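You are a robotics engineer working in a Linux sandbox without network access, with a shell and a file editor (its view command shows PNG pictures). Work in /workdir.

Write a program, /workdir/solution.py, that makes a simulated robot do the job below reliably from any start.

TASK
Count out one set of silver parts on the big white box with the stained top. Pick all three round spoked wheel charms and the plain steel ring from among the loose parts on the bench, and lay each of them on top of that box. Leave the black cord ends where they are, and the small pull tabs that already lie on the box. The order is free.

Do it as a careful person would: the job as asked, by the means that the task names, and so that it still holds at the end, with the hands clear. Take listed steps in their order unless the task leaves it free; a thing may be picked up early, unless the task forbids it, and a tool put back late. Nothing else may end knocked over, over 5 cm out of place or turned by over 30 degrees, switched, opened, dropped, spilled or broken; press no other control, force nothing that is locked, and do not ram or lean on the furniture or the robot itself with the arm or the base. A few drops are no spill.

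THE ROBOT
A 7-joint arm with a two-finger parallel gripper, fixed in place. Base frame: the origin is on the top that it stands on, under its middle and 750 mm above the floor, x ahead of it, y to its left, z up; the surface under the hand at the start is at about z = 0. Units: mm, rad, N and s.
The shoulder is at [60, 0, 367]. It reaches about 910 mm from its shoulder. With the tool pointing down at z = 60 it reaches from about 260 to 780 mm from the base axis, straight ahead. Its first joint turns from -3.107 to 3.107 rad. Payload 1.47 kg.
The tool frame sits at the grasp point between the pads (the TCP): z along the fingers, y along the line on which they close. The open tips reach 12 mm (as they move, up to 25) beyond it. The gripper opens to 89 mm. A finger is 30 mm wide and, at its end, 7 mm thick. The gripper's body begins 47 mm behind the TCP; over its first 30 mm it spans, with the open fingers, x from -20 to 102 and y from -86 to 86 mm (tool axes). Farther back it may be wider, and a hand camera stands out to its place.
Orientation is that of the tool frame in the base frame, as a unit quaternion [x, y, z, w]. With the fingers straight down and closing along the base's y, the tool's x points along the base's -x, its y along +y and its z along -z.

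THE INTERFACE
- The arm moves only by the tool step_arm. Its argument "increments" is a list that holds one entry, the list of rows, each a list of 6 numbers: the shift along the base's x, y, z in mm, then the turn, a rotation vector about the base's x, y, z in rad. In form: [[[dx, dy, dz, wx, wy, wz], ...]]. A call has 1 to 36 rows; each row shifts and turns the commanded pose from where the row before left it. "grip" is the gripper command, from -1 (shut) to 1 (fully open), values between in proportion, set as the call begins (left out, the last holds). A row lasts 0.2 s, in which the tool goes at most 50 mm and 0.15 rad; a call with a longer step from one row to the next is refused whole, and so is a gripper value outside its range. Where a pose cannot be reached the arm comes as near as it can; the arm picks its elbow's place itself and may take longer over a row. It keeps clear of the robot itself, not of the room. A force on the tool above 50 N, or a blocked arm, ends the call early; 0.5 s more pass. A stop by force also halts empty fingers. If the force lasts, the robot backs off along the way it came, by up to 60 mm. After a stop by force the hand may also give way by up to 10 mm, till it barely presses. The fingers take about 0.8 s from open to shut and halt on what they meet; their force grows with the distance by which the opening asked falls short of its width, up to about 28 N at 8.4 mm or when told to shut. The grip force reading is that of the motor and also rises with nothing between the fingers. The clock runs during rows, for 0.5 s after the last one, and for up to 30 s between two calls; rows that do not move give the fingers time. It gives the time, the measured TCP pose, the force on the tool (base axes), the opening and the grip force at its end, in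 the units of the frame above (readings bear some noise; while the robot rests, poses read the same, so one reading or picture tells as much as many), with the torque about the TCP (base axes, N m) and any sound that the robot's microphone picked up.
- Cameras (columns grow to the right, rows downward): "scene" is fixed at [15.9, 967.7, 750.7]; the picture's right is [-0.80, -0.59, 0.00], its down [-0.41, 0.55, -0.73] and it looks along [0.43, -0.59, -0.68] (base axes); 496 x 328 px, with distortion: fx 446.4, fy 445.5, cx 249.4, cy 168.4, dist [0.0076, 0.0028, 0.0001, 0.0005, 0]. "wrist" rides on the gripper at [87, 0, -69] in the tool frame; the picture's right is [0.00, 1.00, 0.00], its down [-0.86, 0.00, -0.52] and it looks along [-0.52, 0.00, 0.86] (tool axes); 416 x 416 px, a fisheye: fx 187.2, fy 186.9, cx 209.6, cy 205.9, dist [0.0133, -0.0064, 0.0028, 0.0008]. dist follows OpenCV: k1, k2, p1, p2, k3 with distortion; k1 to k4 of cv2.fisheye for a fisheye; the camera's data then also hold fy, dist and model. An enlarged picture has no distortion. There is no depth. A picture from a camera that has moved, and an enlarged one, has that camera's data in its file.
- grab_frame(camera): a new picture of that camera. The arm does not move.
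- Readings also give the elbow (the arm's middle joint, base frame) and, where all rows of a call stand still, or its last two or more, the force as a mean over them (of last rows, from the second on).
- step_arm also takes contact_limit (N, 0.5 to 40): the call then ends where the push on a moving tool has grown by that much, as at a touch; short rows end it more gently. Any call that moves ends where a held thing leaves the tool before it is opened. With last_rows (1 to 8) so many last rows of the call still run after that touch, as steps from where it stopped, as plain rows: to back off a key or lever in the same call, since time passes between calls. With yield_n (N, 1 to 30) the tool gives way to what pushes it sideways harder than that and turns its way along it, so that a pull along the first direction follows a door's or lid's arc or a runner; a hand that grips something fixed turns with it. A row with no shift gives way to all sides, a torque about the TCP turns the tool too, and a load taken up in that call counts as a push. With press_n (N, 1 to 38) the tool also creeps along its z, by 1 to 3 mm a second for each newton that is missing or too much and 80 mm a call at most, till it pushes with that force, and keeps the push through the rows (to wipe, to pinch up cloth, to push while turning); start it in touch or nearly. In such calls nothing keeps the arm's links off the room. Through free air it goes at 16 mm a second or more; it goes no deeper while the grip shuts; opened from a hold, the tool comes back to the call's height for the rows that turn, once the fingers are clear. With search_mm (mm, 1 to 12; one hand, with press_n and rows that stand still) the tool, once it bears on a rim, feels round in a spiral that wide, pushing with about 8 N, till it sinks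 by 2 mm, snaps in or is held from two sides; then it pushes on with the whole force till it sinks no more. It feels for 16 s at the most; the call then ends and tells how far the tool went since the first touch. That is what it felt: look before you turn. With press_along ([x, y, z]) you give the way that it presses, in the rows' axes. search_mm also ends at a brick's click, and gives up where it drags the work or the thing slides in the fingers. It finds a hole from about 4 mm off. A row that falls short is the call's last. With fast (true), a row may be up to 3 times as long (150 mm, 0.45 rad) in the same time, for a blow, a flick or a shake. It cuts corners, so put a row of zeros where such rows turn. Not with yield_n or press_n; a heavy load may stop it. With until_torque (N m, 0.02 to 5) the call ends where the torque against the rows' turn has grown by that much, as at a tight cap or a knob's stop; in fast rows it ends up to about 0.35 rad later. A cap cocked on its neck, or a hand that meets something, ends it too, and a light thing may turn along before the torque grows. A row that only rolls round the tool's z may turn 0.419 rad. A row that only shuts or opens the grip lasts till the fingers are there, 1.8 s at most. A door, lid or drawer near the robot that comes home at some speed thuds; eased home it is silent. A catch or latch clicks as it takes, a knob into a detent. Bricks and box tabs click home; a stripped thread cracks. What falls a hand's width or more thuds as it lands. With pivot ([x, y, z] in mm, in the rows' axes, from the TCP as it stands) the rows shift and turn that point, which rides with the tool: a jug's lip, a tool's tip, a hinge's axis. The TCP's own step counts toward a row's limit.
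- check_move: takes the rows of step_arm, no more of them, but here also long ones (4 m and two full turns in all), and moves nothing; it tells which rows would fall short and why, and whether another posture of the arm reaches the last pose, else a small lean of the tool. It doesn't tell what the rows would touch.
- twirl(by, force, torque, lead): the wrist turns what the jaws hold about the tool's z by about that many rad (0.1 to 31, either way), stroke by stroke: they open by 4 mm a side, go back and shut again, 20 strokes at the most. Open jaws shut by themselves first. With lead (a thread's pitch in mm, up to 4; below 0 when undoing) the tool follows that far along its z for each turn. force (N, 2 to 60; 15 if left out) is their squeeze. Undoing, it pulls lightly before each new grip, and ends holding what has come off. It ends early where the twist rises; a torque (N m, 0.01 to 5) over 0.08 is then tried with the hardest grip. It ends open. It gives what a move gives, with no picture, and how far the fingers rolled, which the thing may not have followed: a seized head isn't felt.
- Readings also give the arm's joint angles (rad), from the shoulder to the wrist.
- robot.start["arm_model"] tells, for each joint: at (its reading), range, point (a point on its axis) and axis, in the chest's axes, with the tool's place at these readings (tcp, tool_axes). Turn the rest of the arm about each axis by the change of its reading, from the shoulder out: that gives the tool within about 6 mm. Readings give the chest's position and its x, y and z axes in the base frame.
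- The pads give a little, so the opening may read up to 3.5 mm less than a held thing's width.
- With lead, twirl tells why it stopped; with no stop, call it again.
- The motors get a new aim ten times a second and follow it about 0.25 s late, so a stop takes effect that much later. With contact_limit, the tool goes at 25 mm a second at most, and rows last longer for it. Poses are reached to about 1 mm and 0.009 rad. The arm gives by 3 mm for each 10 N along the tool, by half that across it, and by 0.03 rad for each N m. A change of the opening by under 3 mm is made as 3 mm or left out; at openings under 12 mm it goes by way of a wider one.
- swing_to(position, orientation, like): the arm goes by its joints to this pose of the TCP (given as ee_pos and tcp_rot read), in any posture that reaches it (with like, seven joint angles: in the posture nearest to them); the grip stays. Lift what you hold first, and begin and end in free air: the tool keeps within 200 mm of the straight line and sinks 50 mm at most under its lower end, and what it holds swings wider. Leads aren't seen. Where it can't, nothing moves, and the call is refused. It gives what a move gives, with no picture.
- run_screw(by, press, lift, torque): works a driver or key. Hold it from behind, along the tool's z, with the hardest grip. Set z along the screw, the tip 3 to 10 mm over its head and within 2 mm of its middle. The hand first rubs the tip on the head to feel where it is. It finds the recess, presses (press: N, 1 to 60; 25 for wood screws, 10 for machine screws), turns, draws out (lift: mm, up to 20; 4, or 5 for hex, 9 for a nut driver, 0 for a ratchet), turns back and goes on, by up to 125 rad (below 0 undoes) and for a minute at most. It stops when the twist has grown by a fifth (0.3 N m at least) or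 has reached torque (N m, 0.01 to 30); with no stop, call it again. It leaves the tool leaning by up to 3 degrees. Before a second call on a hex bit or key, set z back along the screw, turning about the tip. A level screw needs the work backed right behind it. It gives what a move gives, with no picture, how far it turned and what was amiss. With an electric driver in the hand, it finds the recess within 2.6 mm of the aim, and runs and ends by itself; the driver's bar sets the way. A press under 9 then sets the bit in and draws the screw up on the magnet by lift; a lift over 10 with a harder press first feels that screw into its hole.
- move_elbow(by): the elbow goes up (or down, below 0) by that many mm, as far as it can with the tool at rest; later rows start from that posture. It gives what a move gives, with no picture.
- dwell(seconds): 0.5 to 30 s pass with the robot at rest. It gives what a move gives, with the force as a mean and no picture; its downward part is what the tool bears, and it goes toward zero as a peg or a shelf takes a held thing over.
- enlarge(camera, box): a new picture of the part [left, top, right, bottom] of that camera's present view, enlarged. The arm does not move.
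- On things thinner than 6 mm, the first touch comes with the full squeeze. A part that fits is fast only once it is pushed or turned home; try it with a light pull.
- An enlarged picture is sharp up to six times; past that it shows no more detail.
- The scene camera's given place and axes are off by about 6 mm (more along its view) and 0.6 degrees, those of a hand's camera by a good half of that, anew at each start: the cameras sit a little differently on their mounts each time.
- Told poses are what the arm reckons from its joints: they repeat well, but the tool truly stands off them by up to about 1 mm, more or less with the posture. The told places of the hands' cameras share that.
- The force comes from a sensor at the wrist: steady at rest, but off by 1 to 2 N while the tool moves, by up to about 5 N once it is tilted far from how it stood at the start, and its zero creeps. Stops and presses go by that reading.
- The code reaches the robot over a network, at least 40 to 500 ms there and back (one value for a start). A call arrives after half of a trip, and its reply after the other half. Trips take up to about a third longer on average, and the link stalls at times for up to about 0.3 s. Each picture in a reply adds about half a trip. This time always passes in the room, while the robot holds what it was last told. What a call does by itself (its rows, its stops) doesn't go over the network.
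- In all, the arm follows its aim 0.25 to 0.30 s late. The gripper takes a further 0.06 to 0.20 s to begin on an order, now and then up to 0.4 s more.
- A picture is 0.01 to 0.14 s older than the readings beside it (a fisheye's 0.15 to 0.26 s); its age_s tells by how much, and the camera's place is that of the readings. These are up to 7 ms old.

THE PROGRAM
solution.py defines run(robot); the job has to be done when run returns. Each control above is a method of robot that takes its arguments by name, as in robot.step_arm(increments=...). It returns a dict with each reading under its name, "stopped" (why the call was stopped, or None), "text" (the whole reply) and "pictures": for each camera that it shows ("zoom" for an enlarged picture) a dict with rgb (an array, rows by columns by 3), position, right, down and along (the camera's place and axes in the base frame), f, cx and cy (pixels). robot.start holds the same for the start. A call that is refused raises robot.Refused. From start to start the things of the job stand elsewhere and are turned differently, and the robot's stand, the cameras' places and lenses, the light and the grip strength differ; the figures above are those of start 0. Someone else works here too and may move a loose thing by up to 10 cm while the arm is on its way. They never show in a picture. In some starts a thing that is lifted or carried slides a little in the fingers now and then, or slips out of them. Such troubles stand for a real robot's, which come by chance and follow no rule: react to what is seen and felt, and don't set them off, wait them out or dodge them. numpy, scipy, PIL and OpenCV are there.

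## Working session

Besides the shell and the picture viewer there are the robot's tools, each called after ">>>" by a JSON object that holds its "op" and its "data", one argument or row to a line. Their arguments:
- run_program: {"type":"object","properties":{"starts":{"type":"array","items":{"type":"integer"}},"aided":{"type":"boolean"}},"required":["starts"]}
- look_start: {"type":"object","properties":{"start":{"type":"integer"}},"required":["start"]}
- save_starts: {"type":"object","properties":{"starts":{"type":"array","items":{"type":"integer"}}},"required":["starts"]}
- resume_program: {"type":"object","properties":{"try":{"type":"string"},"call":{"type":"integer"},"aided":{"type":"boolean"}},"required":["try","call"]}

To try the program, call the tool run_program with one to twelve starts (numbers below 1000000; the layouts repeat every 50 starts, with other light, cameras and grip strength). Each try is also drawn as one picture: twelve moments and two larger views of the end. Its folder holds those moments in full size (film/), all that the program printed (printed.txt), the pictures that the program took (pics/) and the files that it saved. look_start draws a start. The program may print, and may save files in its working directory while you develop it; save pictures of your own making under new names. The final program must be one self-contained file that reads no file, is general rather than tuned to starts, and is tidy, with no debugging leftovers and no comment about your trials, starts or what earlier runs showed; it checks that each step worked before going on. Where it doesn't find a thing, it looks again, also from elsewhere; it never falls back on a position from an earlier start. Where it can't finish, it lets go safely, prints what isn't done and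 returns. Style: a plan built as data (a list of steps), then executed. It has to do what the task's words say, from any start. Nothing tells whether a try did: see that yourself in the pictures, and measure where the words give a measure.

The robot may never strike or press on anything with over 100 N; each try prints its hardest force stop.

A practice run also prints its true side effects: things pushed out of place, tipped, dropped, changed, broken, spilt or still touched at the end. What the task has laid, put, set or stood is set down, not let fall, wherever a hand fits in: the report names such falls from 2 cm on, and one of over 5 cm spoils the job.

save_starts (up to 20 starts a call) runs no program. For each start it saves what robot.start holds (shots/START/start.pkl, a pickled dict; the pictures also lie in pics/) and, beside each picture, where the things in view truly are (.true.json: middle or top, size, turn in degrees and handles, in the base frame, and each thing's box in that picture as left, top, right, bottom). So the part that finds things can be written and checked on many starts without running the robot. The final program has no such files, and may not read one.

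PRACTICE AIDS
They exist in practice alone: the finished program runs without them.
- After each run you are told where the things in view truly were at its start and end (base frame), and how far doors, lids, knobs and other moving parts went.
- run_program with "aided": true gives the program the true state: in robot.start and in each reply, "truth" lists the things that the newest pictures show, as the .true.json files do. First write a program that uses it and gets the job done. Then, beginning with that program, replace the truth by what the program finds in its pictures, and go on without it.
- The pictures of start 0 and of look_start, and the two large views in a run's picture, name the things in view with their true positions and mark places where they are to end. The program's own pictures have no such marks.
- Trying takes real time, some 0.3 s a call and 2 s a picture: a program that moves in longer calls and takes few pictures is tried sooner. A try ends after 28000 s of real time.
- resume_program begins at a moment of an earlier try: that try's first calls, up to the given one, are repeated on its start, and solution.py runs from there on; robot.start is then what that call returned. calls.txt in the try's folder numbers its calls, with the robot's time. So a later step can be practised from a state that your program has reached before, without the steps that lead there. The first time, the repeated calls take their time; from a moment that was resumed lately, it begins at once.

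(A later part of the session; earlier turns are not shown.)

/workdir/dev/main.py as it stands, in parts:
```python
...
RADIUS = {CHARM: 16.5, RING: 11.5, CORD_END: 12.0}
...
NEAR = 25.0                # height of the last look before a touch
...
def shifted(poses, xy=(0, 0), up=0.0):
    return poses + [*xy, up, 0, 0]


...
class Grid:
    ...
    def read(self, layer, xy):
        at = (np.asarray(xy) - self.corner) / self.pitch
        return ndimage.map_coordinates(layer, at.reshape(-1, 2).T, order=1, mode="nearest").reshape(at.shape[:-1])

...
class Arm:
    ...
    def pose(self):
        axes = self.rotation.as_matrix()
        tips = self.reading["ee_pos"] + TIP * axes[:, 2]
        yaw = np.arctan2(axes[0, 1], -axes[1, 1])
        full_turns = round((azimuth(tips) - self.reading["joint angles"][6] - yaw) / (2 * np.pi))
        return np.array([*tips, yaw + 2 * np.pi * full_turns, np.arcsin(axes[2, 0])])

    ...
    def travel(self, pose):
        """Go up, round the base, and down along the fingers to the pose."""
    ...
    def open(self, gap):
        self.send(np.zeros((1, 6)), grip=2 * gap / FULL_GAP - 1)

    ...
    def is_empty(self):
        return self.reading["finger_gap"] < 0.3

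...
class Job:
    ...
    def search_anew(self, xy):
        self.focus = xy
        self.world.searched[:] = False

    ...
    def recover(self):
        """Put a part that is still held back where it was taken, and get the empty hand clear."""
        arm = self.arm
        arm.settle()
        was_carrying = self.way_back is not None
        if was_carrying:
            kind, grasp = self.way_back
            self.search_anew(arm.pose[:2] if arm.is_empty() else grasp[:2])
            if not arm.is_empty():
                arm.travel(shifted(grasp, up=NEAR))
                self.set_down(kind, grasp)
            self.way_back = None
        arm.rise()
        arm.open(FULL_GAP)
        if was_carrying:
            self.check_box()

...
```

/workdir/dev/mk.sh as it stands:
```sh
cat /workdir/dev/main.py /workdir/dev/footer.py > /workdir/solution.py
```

>>> {"op": "run_program", "data": {
  "starts": [323,324,325,326,327,328,329,330,331,332,333,334]
}}

```text
start 323: the program ran to its end; ended at 243 s after 148 calls; force stops 0; side effects: none; picture: runs/054_start323/film.png
truly, at the start (base frame, mm): wheel charm middle [430.0, 7.0, 2.0], turned -110.0 degrees; white counting box top top [935.0, -14.0, 90.0], turned -138.0 degrees; wheel charm middle [736.0, 203.0, 2.0], turned 164.0 degrees; wheel charm middle [388.0, -33.0, 2.0], turned 31.0 degrees; steel ring middle [600.0, 119.0, 2.0], turned -18.0 degrees; cord end middle [474.0, 92.0, 5.0], turned -95.0 degrees; cord end middle [643.0, 106.0, 5.0], turned -135.0 degrees
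truly, at the end (base frame, mm): wheel charm middle [842.0, -44.0, 92.0], turned -113.0 degrees; white counting box top top [935.0, -14.0, 90.0], turned -138.0 degrees; wheel charm middle [853.0, 23.0, 92.0], turned 165.0 degrees; wheel charm middle [881.0, -36.0, 92.0], turned 33.0 degrees; steel ring middle [816.0, -7.0, 92.0], turned -3.0 degrees; cord end middle [474.0, 92.0, 5.0], turned -95.0 degrees; cord end middle [609.0, -168.0, 9.0], turned -34.0 degrees; cord end middle [597.0, -187.0, 9.0], turned 7.0 degrees; long zip puller middle [638.0, -155.0, 17.0], turned -43.0 degrees; cord end middle [646.0, -132.0, 9.0], turned 27.0 degrees; cord end middle [606.0, -199.0, 9.0], turned -9.0 degrees; zip pull tab middle [663.0, -123.0, 11.0], turned 153.0 degrees; cord end middle [627.0, -179.0, 9.0], turned -134.0 degrees; cord end middle [651.0, -150.0, 9.0], turned -49.0 degrees; cord end middle [620.0, -192.0, 9.0], turned -21.0 degrees; cord end middle [591.0, -222.0, 9.0], turned -95.0 degrees
[148] steel ring: 1 of 1 on the box
[148] wheel charm: 3 of 3 on the box
calls 148 clock 243.2 slides 0

start 324: the program ran to its end; ended at 295 s after 168 calls; force stops 0; side effects: none; picture: runs/054_start324/film.png
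truly, at the start (base frame, mm): wheel charm middle [347.0, 248.0, 2.0], turned -155.0 degrees; white counting box top top [671.0, 651.0, 90.0], turned -93.0 degrees; wheel charm middle [328.0, 630.0, 2.0], turned -142.0 degrees; wheel charm middle [428.0, 270.0, 2.0], turned -111.0 degrees; steel ring middle [312.0, 525.0, 2.0], turned 8.0 degrees; cord end middle [270.0, 400.0, 5.0], turned -50.0 degrees; cord end middle [380.0, 530.0, 5.0], turned -90.0 degrees; cord end middle [545.0, 298.0, 9.0], turned 29.0 degrees; long zip puller middle [560.0, 341.0, 17.0], turned 2.0 degrees
truly, at the end (base frame, mm): wheel charm middle [628.0, 569.0, 92.0], turned -143.0 degrees; white counting box top top [671.0, 651.0, 90.0], turned -93.0 degrees; wheel charm middle [590.0, 616.0, 92.0], turned -141.0 degrees; wheel charm middle [660.0, 607.0, 92.0], turned -129.0 degrees; steel ring middle [583.0, 581.0, 92.0], turned 9.0 degrees; cord end middle [270.0, 400.0, 5.0], turned -50.0 degrees; cord end middle [545.0, 298.0, 9.0], turned 29.0 degrees; cord end middle [555.0, 289.0, 9.0], turned 52.0 degrees; long zip puller middle [560.0, 341.0, 17.0], turned 2.0 degrees; cord end middle [569.0, 287.0, 9.0], turned 36.0 degrees; cord end middle [575.0, 261.0, 9.0], turned -50.0 degrees; cord end middle [570.0, 317.0, 9.0], turned -89.0 degrees; cord end middle [574.0, 303.0, 9.0], turned 24.0 degrees; zip pull tab middle [585.0, 266.0, 14.0], turned 9.0 degrees; cord end middle [579.0, 279.0, 9.0], turned 44.0 degrees; zip pull tab middle [582.0, 317.0, 15.0], turned -137.0 degrees
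[168] steel ring: 1 of 1 on the box
[168] wheel charm: 3 of 3 on the box
calls 168 clock 295.0 slides 1

start 325: the program ran to its end; ended at 298 s after 140 calls; force stops 0; side effects: none; picture: runs/054_start325/film.png
truly, at the start (base frame, mm): wheel charm middle [321.0, 383.0, 2.0], turned -83.0 degrees; white counting box top top [671.0, 651.0, 90.0], turned -93.0 degrees; wheel charm middle [385.0, 267.0, 2.0], turned 12.0 degrees; wheel charm middle [307.0, 461.0, 2.0], turned 22.0 degrees; steel ring middle [374.0, 428.0, 2.0], turned 178.0 degrees; long zip puller middle [604.0, 348.0, 18.0], turned 25.0 degrees; cord end middle [270.0, 400.0, 5.0], turned -50.0 degrees; small glue bottle middle [590.0, 113.0, 9.0], turned -109.0 degrees; open parts carton middle [677.0, 367.0, 72.0], turned -90.0 degrees; zip pull tab middle [613.0, 427.0, 13.0], turned -141.0 degrees; teardrop zip puller middle [651.0, 376.0, 14.0], turned -12.0 degrees; zip pull tab middle [684.0, 273.0, 14.0], turned -130.0 degrees; cord end middle [380.0, 530.0, 5.0], turned -90.0 degrees; zip pull tab middle [699.0, 299.0, 14.0], turned -176.0 degrees; zip pull tab middle [708.0, 276.0, 14.0], turned -105.0 degrees; zip pull tab middle [641.0, 532.0, 91.0], turned -20.0 degrees
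truly, at the end (base frame, mm): wheel charm middle [592.0, 655.0, 92.0], turned -37.0 degrees; white counting box top top [671.0, 651.0, 90.0], turned -93.0 degrees; wheel charm middle [628.0, 569.0, 92.0], turned 10.0 degrees; wheel charm middle [590.0, 614.0, 92.0], turned 19.0 degrees; steel ring middle [582.0, 580.0, 92.0], turned 179.0 degrees; cord end middle [270.0, 400.0, 5.0], turned -50.0 degrees; long zip puller middle [560.0, 341.0, 17.0], turned 2.0 degrees; cord end middle [569.0, 287.0, 9.0], turned 36.0 degrees; cord end middle [575.0, 261.0, 9.0], turned -50.0 degrees; cord end middle [570.0, 317.0, 9.0], turned -89.0 degrees; cord end middle [574.0, 303.0, 9.0], turned 24.0 degrees; zip pull tab middle [585.0, 266.0, 14.0], turned 9.0 degrees; cord end middle [579.0, 279.0, 9.0], turned 44.0 degrees; zip pull tab middle [582.0, 317.0, 15.0], turned -137.0 degrees; zip pull tab middle [556.0, 382.0, 11.0], turned -162.0 degrees; cord end middle [566.0, 354.0, 9.0], turned -4.0 degrees
[140] steel ring: 1 of 1 on the box
[140] wheel charm: 3 of 3 on the box
calls 140 clock 297.4 slides 0

start 326: the program ran to its end; ended at 414 s after 200 calls; force stops 0; side effects: none; picture: runs/054_start326/film.png
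truly, at the start (base frame, mm): wheel charm middle [385.0, 223.0, 2.0], turned 126.0 degrees; white counting box top top [671.0, 651.0, 90.0], turned -93.0 degrees; wheel charm middle [442.0, 429.0, 2.0], turned -135.0 degrees; wheel charm middle [309.0, 516.0, 2.0], turned 10.0 degrees
truly, at the end (base frame, mm): wheel charm middle [640.0, 593.0, 92.0], turned 118.0 degrees; white counting box top top [671.0, 651.0, 90.0], turned -93.0 degrees; wheel charm middle [589.0, 615.0, 92.0], turned -131.0 degrees; wheel charm middle [594.0, 655.0, 92.0], turned 15.0 degrees; steel ring middle [588.0, 580.0, 92.0], turned -163.0 degrees; cord end middle [270.0, 400.0, 5.0], turned -50.0 degrees; long zip puller middle [560.0, 341.0, 17.0], turned 2.0 degrees; cord end middle [569.0, 287.0, 9.0], turned 36.0 degrees; cord end middle [575.0, 261.0, 9.0], turned -50.0 degrees; cord end middle [570.0, 317.0, 9.0], turned -89.0 degrees; cord end middle [574.0, 303.0, 9.0], turned 24.0 degrees; zip pull tab middle [585.0, 266.0, 14.0], turned 9.0 degrees; cord end middle [579.0, 279.0, 9.0], turned 44.0 degrees; zip pull tab middle [582.0, 317.0, 15.0], turned -137.0 degrees; zip pull tab middle [556.0, 382.0, 11.0], turned -162.0 degrees; cord end middle [566.0, 354.0, 9.0], turned -4.0 degrees
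[200] steel ring: 1 of 1 on the box
[200] wheel charm: 3 of 3 on the box
calls 200 clock 414.3 slides 3

start 327: the program ran to its end; ended at 446 s after 240 calls; force stops 0; side effects: none; picture: runs/054_start327/film.png
truly, at the start (base frame, mm): wheel charm middle [467.0, 410.0, 2.0], turned -147.0 degrees; white counting box top top [723.0, 340.0, 90.0], turned -138.0 degrees; wheel charm middle [382.0, 527.0, 2.0], turned 123.0 degrees; wheel charm middle [271.0, 198.0, 2.0], turned -40.0 degrees; steel ring middle [554.0, 521.0, 2.0], turned 30.0 degrees; zip pull tab middle [617.0, 276.0, 91.0], turned -65.0 degrees; zip pull tab middle [452.0, 206.0, 16.0], turned -70.0 degrees; long zip puller middle [425.0, 199.0, 17.0], turned -43.0 degrees; zip pull tab middle [451.0, 230.0, 11.0], turned 153.0 degrees; zip pull tab middle [488.0, 222.0, 16.0], turned 125.0 degrees; teardrop zip puller middle [463.0, 207.0, 14.0], turned 167.0 degrees; zip pull tab middle [414.0, 199.0, 14.0], turned 19.0 degrees; zip pull tab middle [505.0, 260.0, 14.0], turned 97.0 degrees; cord end middle [434.0, 221.0, 9.0], turned 27.0 degrees; open parts carton middle [526.0, 135.0, 72.0], turned -135.0 degrees; long zip puller middle [461.0, 173.0, 18.0], turned -20.0 degrees
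truly, at the end (base frame, mm): wheel charm middle [653.0, 383.0, 92.0], turned -133.0 degrees; white counting box top top [723.0, 340.0, 90.0], turned -138.0 degrees; wheel charm middle [588.0, 326.0, 92.0], turned 123.0 degrees; wheel charm middle [633.0, 313.0, 92.0], turned -26.0 degrees; steel ring middle [613.0, 357.0, 92.0], turned 30.0 degrees; open parts carton middle [526.0, 135.0, 72.0], turned -135.0 degrees; long zip puller middle [425.0, 199.0, 17.0], turned -43.0 degrees; zip pull tab middle [423.0, 166.0, 15.0], turned 178.0 degrees; zip pull tab middle [441.0, 168.0, 16.0], turned -35.0 degrees; zip pull tab middle [414.0, 199.0, 14.0], turned 19.0 degrees; zip pull tab middle [414.0, 118.0, 16.0], turned -160.0 degrees; zip pull tab middle [389.0, 128.0, 14.0], turned -36.0 degrees; long zip puller middle [461.0, 173.0, 18.0], turned -20.0 degrees; zip pull tab middle [441.0, 155.0, 13.0], turned -17.0 degrees; zip pull tab middle [452.0, 206.0, 16.0], turned -70.0 degrees; cord end middle [397.0, 186.0, 9.0], turned -34.0 degrees
[153] lay wheel charm 2 of 3 on the box: stopped in row 9: the held thing left the tool; the commanded pose is now the measured one
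[240] steel ring: 1 of 1 on the box
[240] wheel charm: 3 of 3 on the box
calls 240 clock 445.7 slides 3

start 328: the program ran to its end; ended at 303 s after 184 calls; force stops 0; side effects: none; picture: runs/054_start328/film.png
truly, at the start (base frame, mm): wheel charm middle [296.0, 250.0, 2.0], turned 70.0 degrees; white counting box top top [723.0, 340.0, 90.0], turned -138.0 degrees; wheel charm middle [533.0, 533.0, 2.0], turned 19.0 degrees; wheel charm middle [247.0, 346.0, 2.0], turned -140.0 degrees; steel ring middle [368.0, 463.0, 2.0], turned -155.0 degrees; zip pull tab middle [617.0, 276.0, 91.0], turned -65.0 degrees; zip pull tab middle [505.0, 260.0, 14.0], turned 97.0 degrees; zip pull tab middle [451.0, 230.0, 11.0], turned 153.0 degrees; zip pull tab middle [488.0, 222.0, 16.0], turned 125.0 degrees; zip pull tab middle [452.0, 206.0, 16.0], turned -70.0 degrees; cord end middle [434.0, 221.0, 9.0], turned 27.0 degrees; long zip puller middle [425.0, 199.0, 17.0], turned -43.0 degrees; teardrop zip puller middle [463.0, 207.0, 14.0], turned 167.0 degrees; zip pull tab middle [523.0, 238.0, 14.0], turned -169.0 degrees; zip pull tab middle [524.0, 222.0, 13.0], turned 174.0 degrees; zip pull tab middle [543.0, 232.0, 16.0], turned 85.0 degrees
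truly, at the end (base frame, mm): wheel charm middle [683.0, 335.0, 92.0], turned -36.0 degrees; white counting box top top [723.0, 340.0, 90.0], turned -138.0 degrees; wheel charm middle [637.0, 367.0, 92.0], turned 19.0 degrees; wheel charm middle [619.0, 327.0, 92.0], turned -140.0 degrees; steel ring middle [584.0, 327.0, 92.0], turned -154.0 degrees; open parts carton middle [526.0, 134.0, 72.0], turned -135.0 degrees; zip pull tab middle [414.0, 118.0, 16.0], turned -160.0 degrees; zip pull tab middle [423.0, 166.0, 15.0], turned 178.0 degrees; zip pull tab middle [441.0, 168.0, 16.0], turned -35.0 degrees; zip pull tab middle [426.0, 118.0, 15.0], turned 119.0 degrees; zip pull tab middle [389.0, 128.0, 14.0], turned -36.0 degrees; long zip puller middle [425.0, 199.0, 17.0], turned -43.0 degrees; long zip puller middle [461.0, 173.0, 18.0], turned -20.0 degrees; zip pull tab middle [442.0, 155.0, 13.0], turned -17.0 degrees; teardrop zip puller middle [442.0, 144.0, 12.0], turned 35.0 degrees; zip pull tab middle [414.0, 199.0, 14.0], turned 19.0 degrees
[184] steel ring: 1 of 1 on the box
[184] wheel charm: 3 of 3 on the box
calls 184 clock 303.3 slides 1

start 329: the program ran to its end; ended at 383 s after 203 calls; force stops 0; side effects: none; picture: runs/054_start329/film.png
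truly, at the start (base frame, mm): wheel charm middle [415.0, 368.0, 2.0], turned -138.0 degrees; white counting box top top [688.0, 305.0, 90.0], turned -138.0 degrees; wheel charm middle [480.0, 490.0, 2.0], turned 48.0 degrees; wheel charm middle [365.0, 489.0, 2.0], turned 159.0 degrees; steel ring middle [509.0, 444.0, 2.0], turned 120.0 degrees; cord end middle [416.0, 211.0, 9.0], turned 32.0 degrees; cord end middle [395.0, 200.0, 9.0], turned 39.0 degrees; zip pull tab middle [416.0, 195.0, 11.0], turned 153.0 degrees; zip pull tab middle [469.0, 225.0, 14.0], turned 97.0 degrees; cord end middle [398.0, 186.0, 9.0], turned 27.0 degrees; zip pull tab middle [582.0, 241.0, 91.0], turned -65.0 degrees; zip pull tab middle [416.0, 171.0, 16.0], turned -70.0 degrees; cord end middle [436.0, 200.0, 9.0], turned -30.0 degrees; long zip puller middle [390.0, 164.0, 17.0], turned -43.0 degrees; zip pull tab middle [452.0, 186.0, 16.0], turned 125.0 degrees; zip pull tab middle [379.0, 164.0, 14.0], turned 19.0 degrees
truly, at the end (base frame, mm): wheel charm middle [560.0, 297.0, 92.0], turned -140.0 degrees; white counting box top top [688.0, 305.0, 90.0], turned -138.0 degrees; wheel charm middle [615.0, 348.0, 92.0], turned 47.0 degrees; wheel charm middle [647.0, 375.0, 92.0], turned 177.0 degrees; steel ring middle [585.0, 329.0, 92.0], turned 100.0 degrees; open parts carton middle [491.0, 99.0, 72.0], turned -135.0 degrees; long zip puller middle [390.0, 164.0, 17.0], turned -43.0 degrees; zip pull tab middle [416.0, 171.0, 16.0], turned -70.0 degrees; long zip puller middle [426.0, 137.0, 18.0], turned -20.0 degrees; zip pull tab middle [406.0, 133.0, 16.0], turned -35.0 degrees; zip pull tab middle [379.0, 164.0, 14.0], turned 19.0 degrees; teardrop zip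 puller middle [431.0, 139.0, 16.0], turned 31.0 degrees; teardrop zip puller middle [428.0, 172.0, 14.0], turned 167.0 degrees; zip pull tab middle [388.0, 131.0, 15.0], turned 178.0 degrees; zip pull tab middle [452.0, 186.0, 16.0], turned 125.0 degrees; long zip puller middle [439.0, 145.0, 14.0], turned -107.0 degrees
[57] lay steel ring 1 of 1 on the box: stopped in row 17: the held thing left the tool; the commanded pose is now the measured one
[203] steel ring: 1 of 1 on the box
[203] wheel charm: 3 of 3 on the box
calls 203 clock 383.1 slides 2

start 330: the program ran to its end; ended at 260 s after 140 calls; force stops 0; side effects: none; picture: runs/054_start330/film.png
truly, at the start (base frame, mm): wheel charm middle [503.0, 430.0, 2.0], turned -111.0 degrees; white counting box top top [723.0, 340.0, 90.0], turned -138.0 degrees; wheel charm middle [332.0, 337.0, 2.0], turned 113.0 degrees; wheel charm middle [285.0, 390.0, 2.0], turned -169.0 degrees; steel ring middle [399.0, 424.0, 2.0], turned 143.0 degrees; cord end middle [262.0, 446.0, 5.0], turned -95.0 degrees; cord end middle [431.0, 460.0, 5.0], turned -135.0 degrees; long zip puller middle [425.0, 199.0, 17.0], turned -43.0 degrees; cord end middle [397.0, 186.0, 9.0], turned -34.0 degrees; cord end middle [384.0, 179.0, 9.0], turned -16.0 degrees; cord end middle [385.0, 166.0, 9.0], turned 7.0 degrees; cord end middle [393.0, 154.0, 9.0], turned -9.0 degrees; zip pull tab middle [441.0, 168.0, 16.0], turned -35.0 degrees; long zip puller middle [461.0, 173.0, 18.0], turned -20.0 degrees; cord end middle [395.0, 142.0, 9.0], turned -1.0 degrees; zip pull tab middle [617.0, 276.0, 91.0], turned -65.0 degrees
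truly, at the end (base frame, mm): wheel charm middle [616.0, 350.0, 92.0], turned -156.0 degrees; white counting box top top [723.0, 340.0, 90.0], turned -138.0 degrees; wheel charm middle [650.0, 382.0, 92.0], turned 53.0 degrees; wheel charm middle [693.0, 321.0, 92.0], turned -169.0 degrees; steel ring middle [582.0, 328.0, 92.0], turned 142.0 degrees; open parts carton middle [526.0, 135.0, 72.0], turned -135.0 degrees; zip pull tab middle [414.0, 118.0, 16.0], turned -160.0 degrees; zip pull tab middle [423.0, 166.0, 15.0], turned 178.0 degrees; zip pull tab middle [441.0, 168.0, 16.0], turned -35.0 degrees; zip pull tab middle [426.0, 118.0, 15.0], turned 119.0 degrees; zip pull tab middle [389.0, 128.0, 14.0], turned -36.0 degrees; long zip puller middle [425.0, 199.0, 17.0], turned -43.0 degrees; long zip puller middle [461.0, 173.0, 18.0], turned -20.0 degrees; zip pull tab middle [441.0, 155.0, 13.0], turned -17.0 degrees; teardrop zip puller middle [442.0, 144.0, 12.0], turned 35.0 degrees; zip pull tab middle [414.0, 199.0, 14.0], turned 19.0 degrees
[140] steel ring: 1 of 1 on the box
[140] wheel charm: 3 of 3 on the box
calls 140 clock 260.2 slides 0

start 331: the program ran to its end; ended at 301 s after 170 calls; force stops 0; side effects: none; picture: runs/054_start331/film.png
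truly, at the start (base frame, mm): wheel charm middle [401.0, 331.0, 2.0], turned 22.0 degrees; white counting box top top [671.0, 651.0, 90.0], turned -93.0 degrees; wheel charm middle [360.0, 587.0, 2.0], turned -45.0 degrees; wheel charm middle [453.0, 250.0, 2.0], turned 12.0 degrees; steel ring middle [414.0, 419.0, 2.0], turned 108.0 degrees; small glue bottle middle [590.0, 113.0, 9.0], turned -109.0 degrees; blue tissue pack middle [714.0, 120.0, 23.0]; zip pull tab middle [585.0, 266.0, 14.0], turned 9.0 degrees; zip pull tab middle [609.0, 276.0, 16.0], turned -115.0 degrees; zip pull tab middle [643.0, 283.0, 15.0], turned 39.0 degrees; teardrop zip puller middle [611.0, 314.0, 12.0], turned 80.0 degrees; long zip puller middle [560.0, 341.0, 17.0], turned 2.0 degrees; zip pull tab middle [593.0, 331.0, 16.0], turned 10.0 degrees; zip pull tab middle [684.0, 273.0, 14.0], turned -130.0 degrees; zip pull tab middle [630.0, 312.0, 10.0], turned -1.0 degrees; zip pull tab middle [628.0, 334.0, 15.0], turned -33.0 degrees
truly, at the end (base frame, mm): wheel charm middle [591.0, 641.0, 92.0], turned -58.0 degrees; white counting box top top [671.0, 651.0, 90.0], turned -93.0 degrees; wheel charm middle [589.0, 594.0, 92.0], turned -60.0 degrees; wheel charm middle [627.0, 569.0, 92.0], turned 10.0 degrees; steel ring middle [582.0, 559.0, 92.0], turned 46.0 degrees; cord end middle [270.0, 400.0, 5.0], turned -50.0 degrees; long zip puller middle [560.0, 341.0, 17.0], turned 2.0 degrees; cord end middle [569.0, 287.0, 9.0], turned 36.0 degrees; cord end middle [575.0, 261.0, 9.0], turned -50.0 degrees; cord end middle [570.0, 317.0, 9.0], turned -89.0 degrees; cord end middle [574.0, 303.0, 9.0], turned 24.0 degrees; zip pull tab middle [585.0, 266.0, 14.0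], turned 9.0 degrees; cord end middle [579.0, 279.0, 9.0], turned 44.0 degrees; zip pull tab middle [582.0, 317.0, 15.0], turned -137.0 degrees; zip pull tab middle [556.0, 382.0, 11.0], turned -162.0 degrees; cord end middle [566.0, 354.0, 9.0], turned -4.0 degrees
[170] steel ring: 1 of 1 on the box
[170] wheel charm: 3 of 3 on the box
calls 170 clock 301.0 slides 1

start 332: the program ran to its end; ended at 305 s after 174 calls; force stops 0; side effects: none; picture: runs/054_start332/film.png
truly, at the start (base frame, mm): wheel charm middle [449.0, 283.0, 2.0], turned -44.0 degrees; white counting box top top [671.0, 651.0, 90.0], turned -93.0 degrees; wheel charm middle [303.0, 597.0, 2.0], turned 37.0 degrees; wheel charm middle [351.0, 220.0, 2.0], turned 7.0 degrees; steel ring middle [330.0, 421.0, 2.0], turned 163.0 degrees; zip pull tab middle [593.0, 331.0, 16.0], turned 10.0 degrees; small glue bottle middle [590.0, 113.0, 9.0], turned -109.0 degrees; long zip puller middle [604.0, 348.0, 18.0], turned 25.0 degrees; open parts carton middle [677.0, 367.0, 72.0], turned -90.0 degrees; zip pull tab middle [588.0, 401.0, 16.0], turned 170.0 degrees; cord end middle [667.0, 274.0, 9.0], turned 61.0 degrees; cord end middle [671.0, 256.0, 9.0], turned 73.0 degrees; zip pull tab middle [651.0, 340.0, 14.0], turned -36.0 degrees; zip pull tab middle [670.0, 310.0, 14.0], turned -106.0 degrees; cord end middle [660.0, 316.0, 9.0], turned 32.0 degrees; zip pull tab middle [684.0, 273.0, 14.0], turned -130.0 degrees
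truly, at the end (base frame, mm): wheel charm middle [597.0, 658.0, 92.0], turned -150.0 degrees; white counting box top top [671.0, 651.0, 90.0], turned -93.0 degrees; wheel charm middle [588.0, 616.0, 92.0], turned 39.0 degrees; wheel charm middle [621.0, 570.0, 92.0], turned 4.0 degrees; steel ring middle [581.0, 581.0, 92.0], turned 162.0 degrees; cord end middle [270.0, 400.0, 5.0], turned -50.0 degrees; long zip puller middle [560.0, 341.0, 17.0], turned 2.0 degrees; cord end middle [569.0, 287.0, 9.0], turned 36.0 degrees; cord end middle [575.0, 261.0, 9.0], turned -50.0 degrees; cord end middle [570.0, 317.0, 9.0], turned -89.0 degrees; cord end middle [574.0, 303.0, 9.0], turned 24.0 degrees; zip pull tab middle [585.0, 266.0, 14.0], turned 9.0 degrees; cord end middle [579.0, 279.0, 9.0], turned 44.0 degrees; zip pull tab middle [582.0, 317.0, 15.0], turned -137.0 degrees; zip pull tab middle [556.0, 382.0, 11.0], turned -162.0 degrees; cord end middle [566.0, 354.0, 9.0], turned -4.0 degrees
[174] steel ring: 1 of 1 on the box
[174] wheel charm: 3 of 3 on the box
calls 174 clock 304.8 slides 1

start 333: the program ran to its end; ended at 481 s after 236 calls; force stops 0; side effects: none; picture: runs/054_start333/film.png
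truly, at the start (base frame, mm): wheel charm middle [289.0, 281.0, 2.0], turned 77.0 degrees; white counting box top top [723.0, 340.0, 90.0], turned -138.0 degrees; wheel charm middle [465.0, 560.0, 2.0], turned 126.0 degrees; wheel charm middle [359.0, 342.0, 2.0], turned -130.0 degrees; steel ring middle [498.0, 463.0, 2.0], turned -23.0 degrees; long zip puller middle [425.0, 199.0, 17.0], turned -43.0 degrees; cord end middle [431.0, 460.0, 5.0], turned -135.0 degrees; zip pull tab middle [451.0, 230.0, 11.0], turned 153.0 degrees; zip pull tab middle [389.0, 128.0, 14.0], turned -36.0 degrees; zip pull tab middle [452.0, 206.0, 16.0], turned -70.0 degrees; zip pull tab middle [441.0, 168.0, 16.0], turned -35.0 degrees; teardrop zip puller middle [463.0, 207.0, 14.0], turned 167.0 degrees; cord end middle [481.0, 255.0, 9.0], turned -75.0 degrees; zip pull tab middle [414.0, 118.0, 16.0], turned -160.0 degrees; zip pull tab middle [441.0, 155.0, 13.0], turned -17.0 degrees; long zip puller middle [461.0, 173.0, 18.0], turned -20.0 degrees
truly, at the end (base frame, mm): wheel charm middle [632.0, 316.0, 92.0], turned 101.0 degrees; white counting box top top [723.0, 340.0, 90.0], turned -138.0 degrees; wheel charm middle [654.0, 388.0, 92.0], turned 127.0 degrees; wheel charm middle [586.0, 328.0, 92.0], turned -159.0 degrees; steel ring middle [623.0, 368.0, 92.0], turned 31.0 degrees; open parts carton middle [526.0, 135.0, 72.0], turned -135.0 degrees; long zip puller middle [425.0, 199.0, 17.0], turned -43.0 degrees; zip pull tab middle [423.0, 166.0, 15.0], turned 178.0 degrees; zip pull tab middle [441.0, 168.0, 16.0], turned -35.0 degrees; zip pull tab middle [414.0, 199.0, 14.0], turned 19.0 degrees; zip pull tab middle [389.0, 128.0, 14.0], turned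 -36.0 degrees; zip pull tab middle [414.0, 118.0, 16.0], turned -160.0 degrees; long zip puller middle [461.0, 173.0, 18.0], turned -20.0 degrees; zip pull tab middle [441.0, 155.0, 13.0], turned -17.0 degrees; zip pull tab middle [452.0, 206.0, 16.0], turned -70.0 degrees; cord end middle [397.0, 186.0, 9.0], turned -34.0 degrees
[57] lay steel ring 1 of 1 on the box: stopped in row 7: the held thing left the tool; the commanded pose is now the measured one
[236] steel ring: 1 of 1 on the box
[236] wheel charm: 3 of 3 on the box
calls 236 clock 481.3 slides 4

start 334: the program ran to its end; ended at 562 s after 307 calls; force stops 0; side effects: none; picture: runs/054_start334/film.png
truly, at the start (base frame, mm): wheel charm middle [344.0, 152.0, 2.0], turned 119.0 degrees; white counting box top top [751.0, -171.0, 90.0], turned 177.0 degrees; wheel charm middle [762.0, 113.0, 2.0], turned 47.0 degrees; wheel charm middle [371.0, 83.0, 2.0], turned -18.0 degrees; steel ring middle [500.0, 167.0, 2.0], turned 78.0 degrees; red carrier bag middle [437.0, -494.0, 103.0]; zip pull tab middle [385.0, -292.0, 16.0], turned 124.0 degrees; zip pull tab middle [395.0, -260.0, 18.0], turned 30.0 degrees; zip pull tab middle [410.0, -258.0, 18.0], turned -131.0 degrees; open parts carton middle [467.0, -177.0, 72.0], turned 180.0 degrees; zip pull tab middle [426.0, -281.0, 16.0], turned -2.0 degrees; zip pull tab middle [429.0, -303.0, 15.0], turned -64.0 degrees; zip pull tab middle [387.0, -255.0, 14.0], turned -149.0 degrees; cord end middle [384.0, -330.0, 9.0], turned -111.0 degrees; zip pull tab middle [395.0, -222.0, 14.0], turned 7.0 degrees; cord end middle [377.0, -240.0, 9.0], turned -152.0 degrees
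truly, at the end (base frame, mm): wheel charm middle [670.0, -126.0, 92.0], turned 120.0 degrees; white counting box top top [751.0, -171.0, 90.0], turned 177.0 degrees; wheel charm middle [721.0, -88.0, 92.0], turned 37.0 degrees; wheel charm middle [763.0, -92.0, 92.0], turned -179.0 degrees; steel ring middle [661.0, -79.0, 92.0], turned -154.0 degrees; open parts carton middle [467.0, -177.0, 72.0], turned 180.0 degrees; long zip puller middle [441.0, -60.0, 17.0], turned -88.0 degrees; zip pull tab middle [431.0, -93.0, 16.0], turned -80.0 degrees; zip pull tab middle [465.0, -74.0, 16.0], turned -115.0 degrees; long zip puller middle [448.0, -104.0, 18.0], turned -65.0 degrees; zip pull tab middle [417.0, -82.0, 15.0], turned 133.0 degrees; teardrop zip puller middle [474.0, -81.0, 14.0], turned 122.0 degrees; zip pull tab middle [422.0, -102.0, 13.0], turned -62.0 degrees; long zip puller middle [463.0, -108.0, 14.0], turned -152.0 degrees; cord end middle [454.0, -66.0, 9.0], turned -94.0 degrees; zip pull tab middle [460.0, -83.0, 10.0], turned -61.0 degrees
[67] lay steel ring 1 of 1 on the box: stopped in row 11: the held thing left the tool; the commanded pose is now the measured one
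[211] lay wheel charm 2 of 3 on the box: stopped in row 18: the held thing left the tool; the commanded pose is now the measured one
[307] steel ring: 1 of 1 on the box
[307] wheel charm: 3 of 3 on the box
calls 307 clock 561.5 slides 6
```

```bash
cd /workdir; python3 - <<'E'
s=open('dev/main.py').read()
a='''            self.search_anew(arm.pose[:2] if arm.is_empty() else grasp[:2])
            if not arm.is_empty():
                arm.travel(shifted(grasp, up=NEAR))
'''
b='''            if arm.is_empty():  # open before rising, in case the fingers have caught the part's very edge
                self.search_anew(arm.pose[:2])
                arm.open(2 * RADIUS[kind])
            else:
                self.search_anew(grasp[:2])
                arm.travel(shifted(grasp, up=NEAR))
'''
assert s.count(a)==1
open('dev/main.py','w').write(s.replace(a,b))
E
sh dev/mk.sh; cp dev/main.py dev/main_v11.py; cd runs; for d in 054_*; do echo $d $(grep -c "contact_limit': [48]}.*stopped" $d/log.txt) $(grep -c "GO FAILED" $d/log.txt) $(grep -c "HEARD" $d/log.txt) $(grep -c "TOPPLE\|PULL" $d/log.txt); done; grep "SLIDE\|PRINT\|HEARD" 054_start334/log.txt 054_start333/log.txt -h | cut -c1-200; grep -h HEARD 049_start302/log.txt
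```

```text
054_start323 0 0 0 0
054_start324 0 0 0 0
054_start325 0 0 0 0
054_start326 0 0 0 0
054_start327 0 1 0 0
054_start328 0 0 0 0
054_start329 0 1 1 0
054_start330 0 0 0 0
054_start331 0 0 0 0
054_start332 0 0 0 0
054_start333 0 1 1 0
054_start334 0 2 2 0
[67 t=108.8] HEARD ['heard: thud']
[67 t=108.8] PRINT lay steel ring 1 of 1 on the box: stopped in row 11: the held thing left the tool; the commanded pose is now the measured one
[84 t=128.8] SLIDE (array([682.08, -32.9 ,  15.82,  -1.51,   0.91]), array([ 0., 80.]))
[128 t=215.3] SLIDE (array([778.47, 116.05,   7.88,   0.16,   0.26]), array([-38.64, -10.35]))
[169 t=288.2] SLIDE (array([364.58,  72.93,  10.34,   0.89,  -0.44]), array([42.43, 42.43]))
[185 t=322.6] SLIDE (array([371.67,  91.83,   7.88,   0.29,  -0.26]), array([28.28, 28.28]))
[211 t=379.9] HEARD ['heard: thud']
[211 t=379.9] PRINT lay wheel charm 2 of 3 on the box: stopped in row 18: the held thing left the tool; the commanded pose is now the measured one
[224 t=397.7] SLIDE (array([333.25, 146.14,   9.13,   0.49,  -0.35]), array([60.,  0.]))
[269 t=480.4] SLIDE (array([759.79, -28.01,   7.88,   1.52,  -0.26]), array([-40.  ,  69.28]))
[307 t=561.5] PRINT steel ring: 1 of 1 on the box
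[307 t=561.5] PRINT wheel charm: 3 of 3 on the box
[57 t=106.2] HEARD ['heard: thud']
[57 t=106.2] PRINT lay steel ring 1 of 1 on the box: stopped in row 7: the held thing left the tool; the commanded pose is now the measured one
[74 t=130.8] SLIDE (array([606.96, 485.47,   7.88,   3.04,  -0.26]), array([-57.96, -15.53]))
[140 t=271.7] SLIDE (array([367.92, 333.76,   7.88,   2.32,  -0.26]), array([-38.64,  10.35]))
[156 t=309.9] SLIDE (array([326.61, 340.21,  10.34,   1.34,  -0.44]), array([ 0., 60.]))
[198 t=397.1] SLIDE (array([287.28, 268.88,  10.34,   1.52,  -0.44]), array([ 0., 60.]))
[236 t=481.3] PRINT steel ring: 1 of 1 on the box
[236 t=481.3] PRINT wheel charm: 3 of 3 on the box
[108 t=179.7] HEARD ['heard: thud']
```

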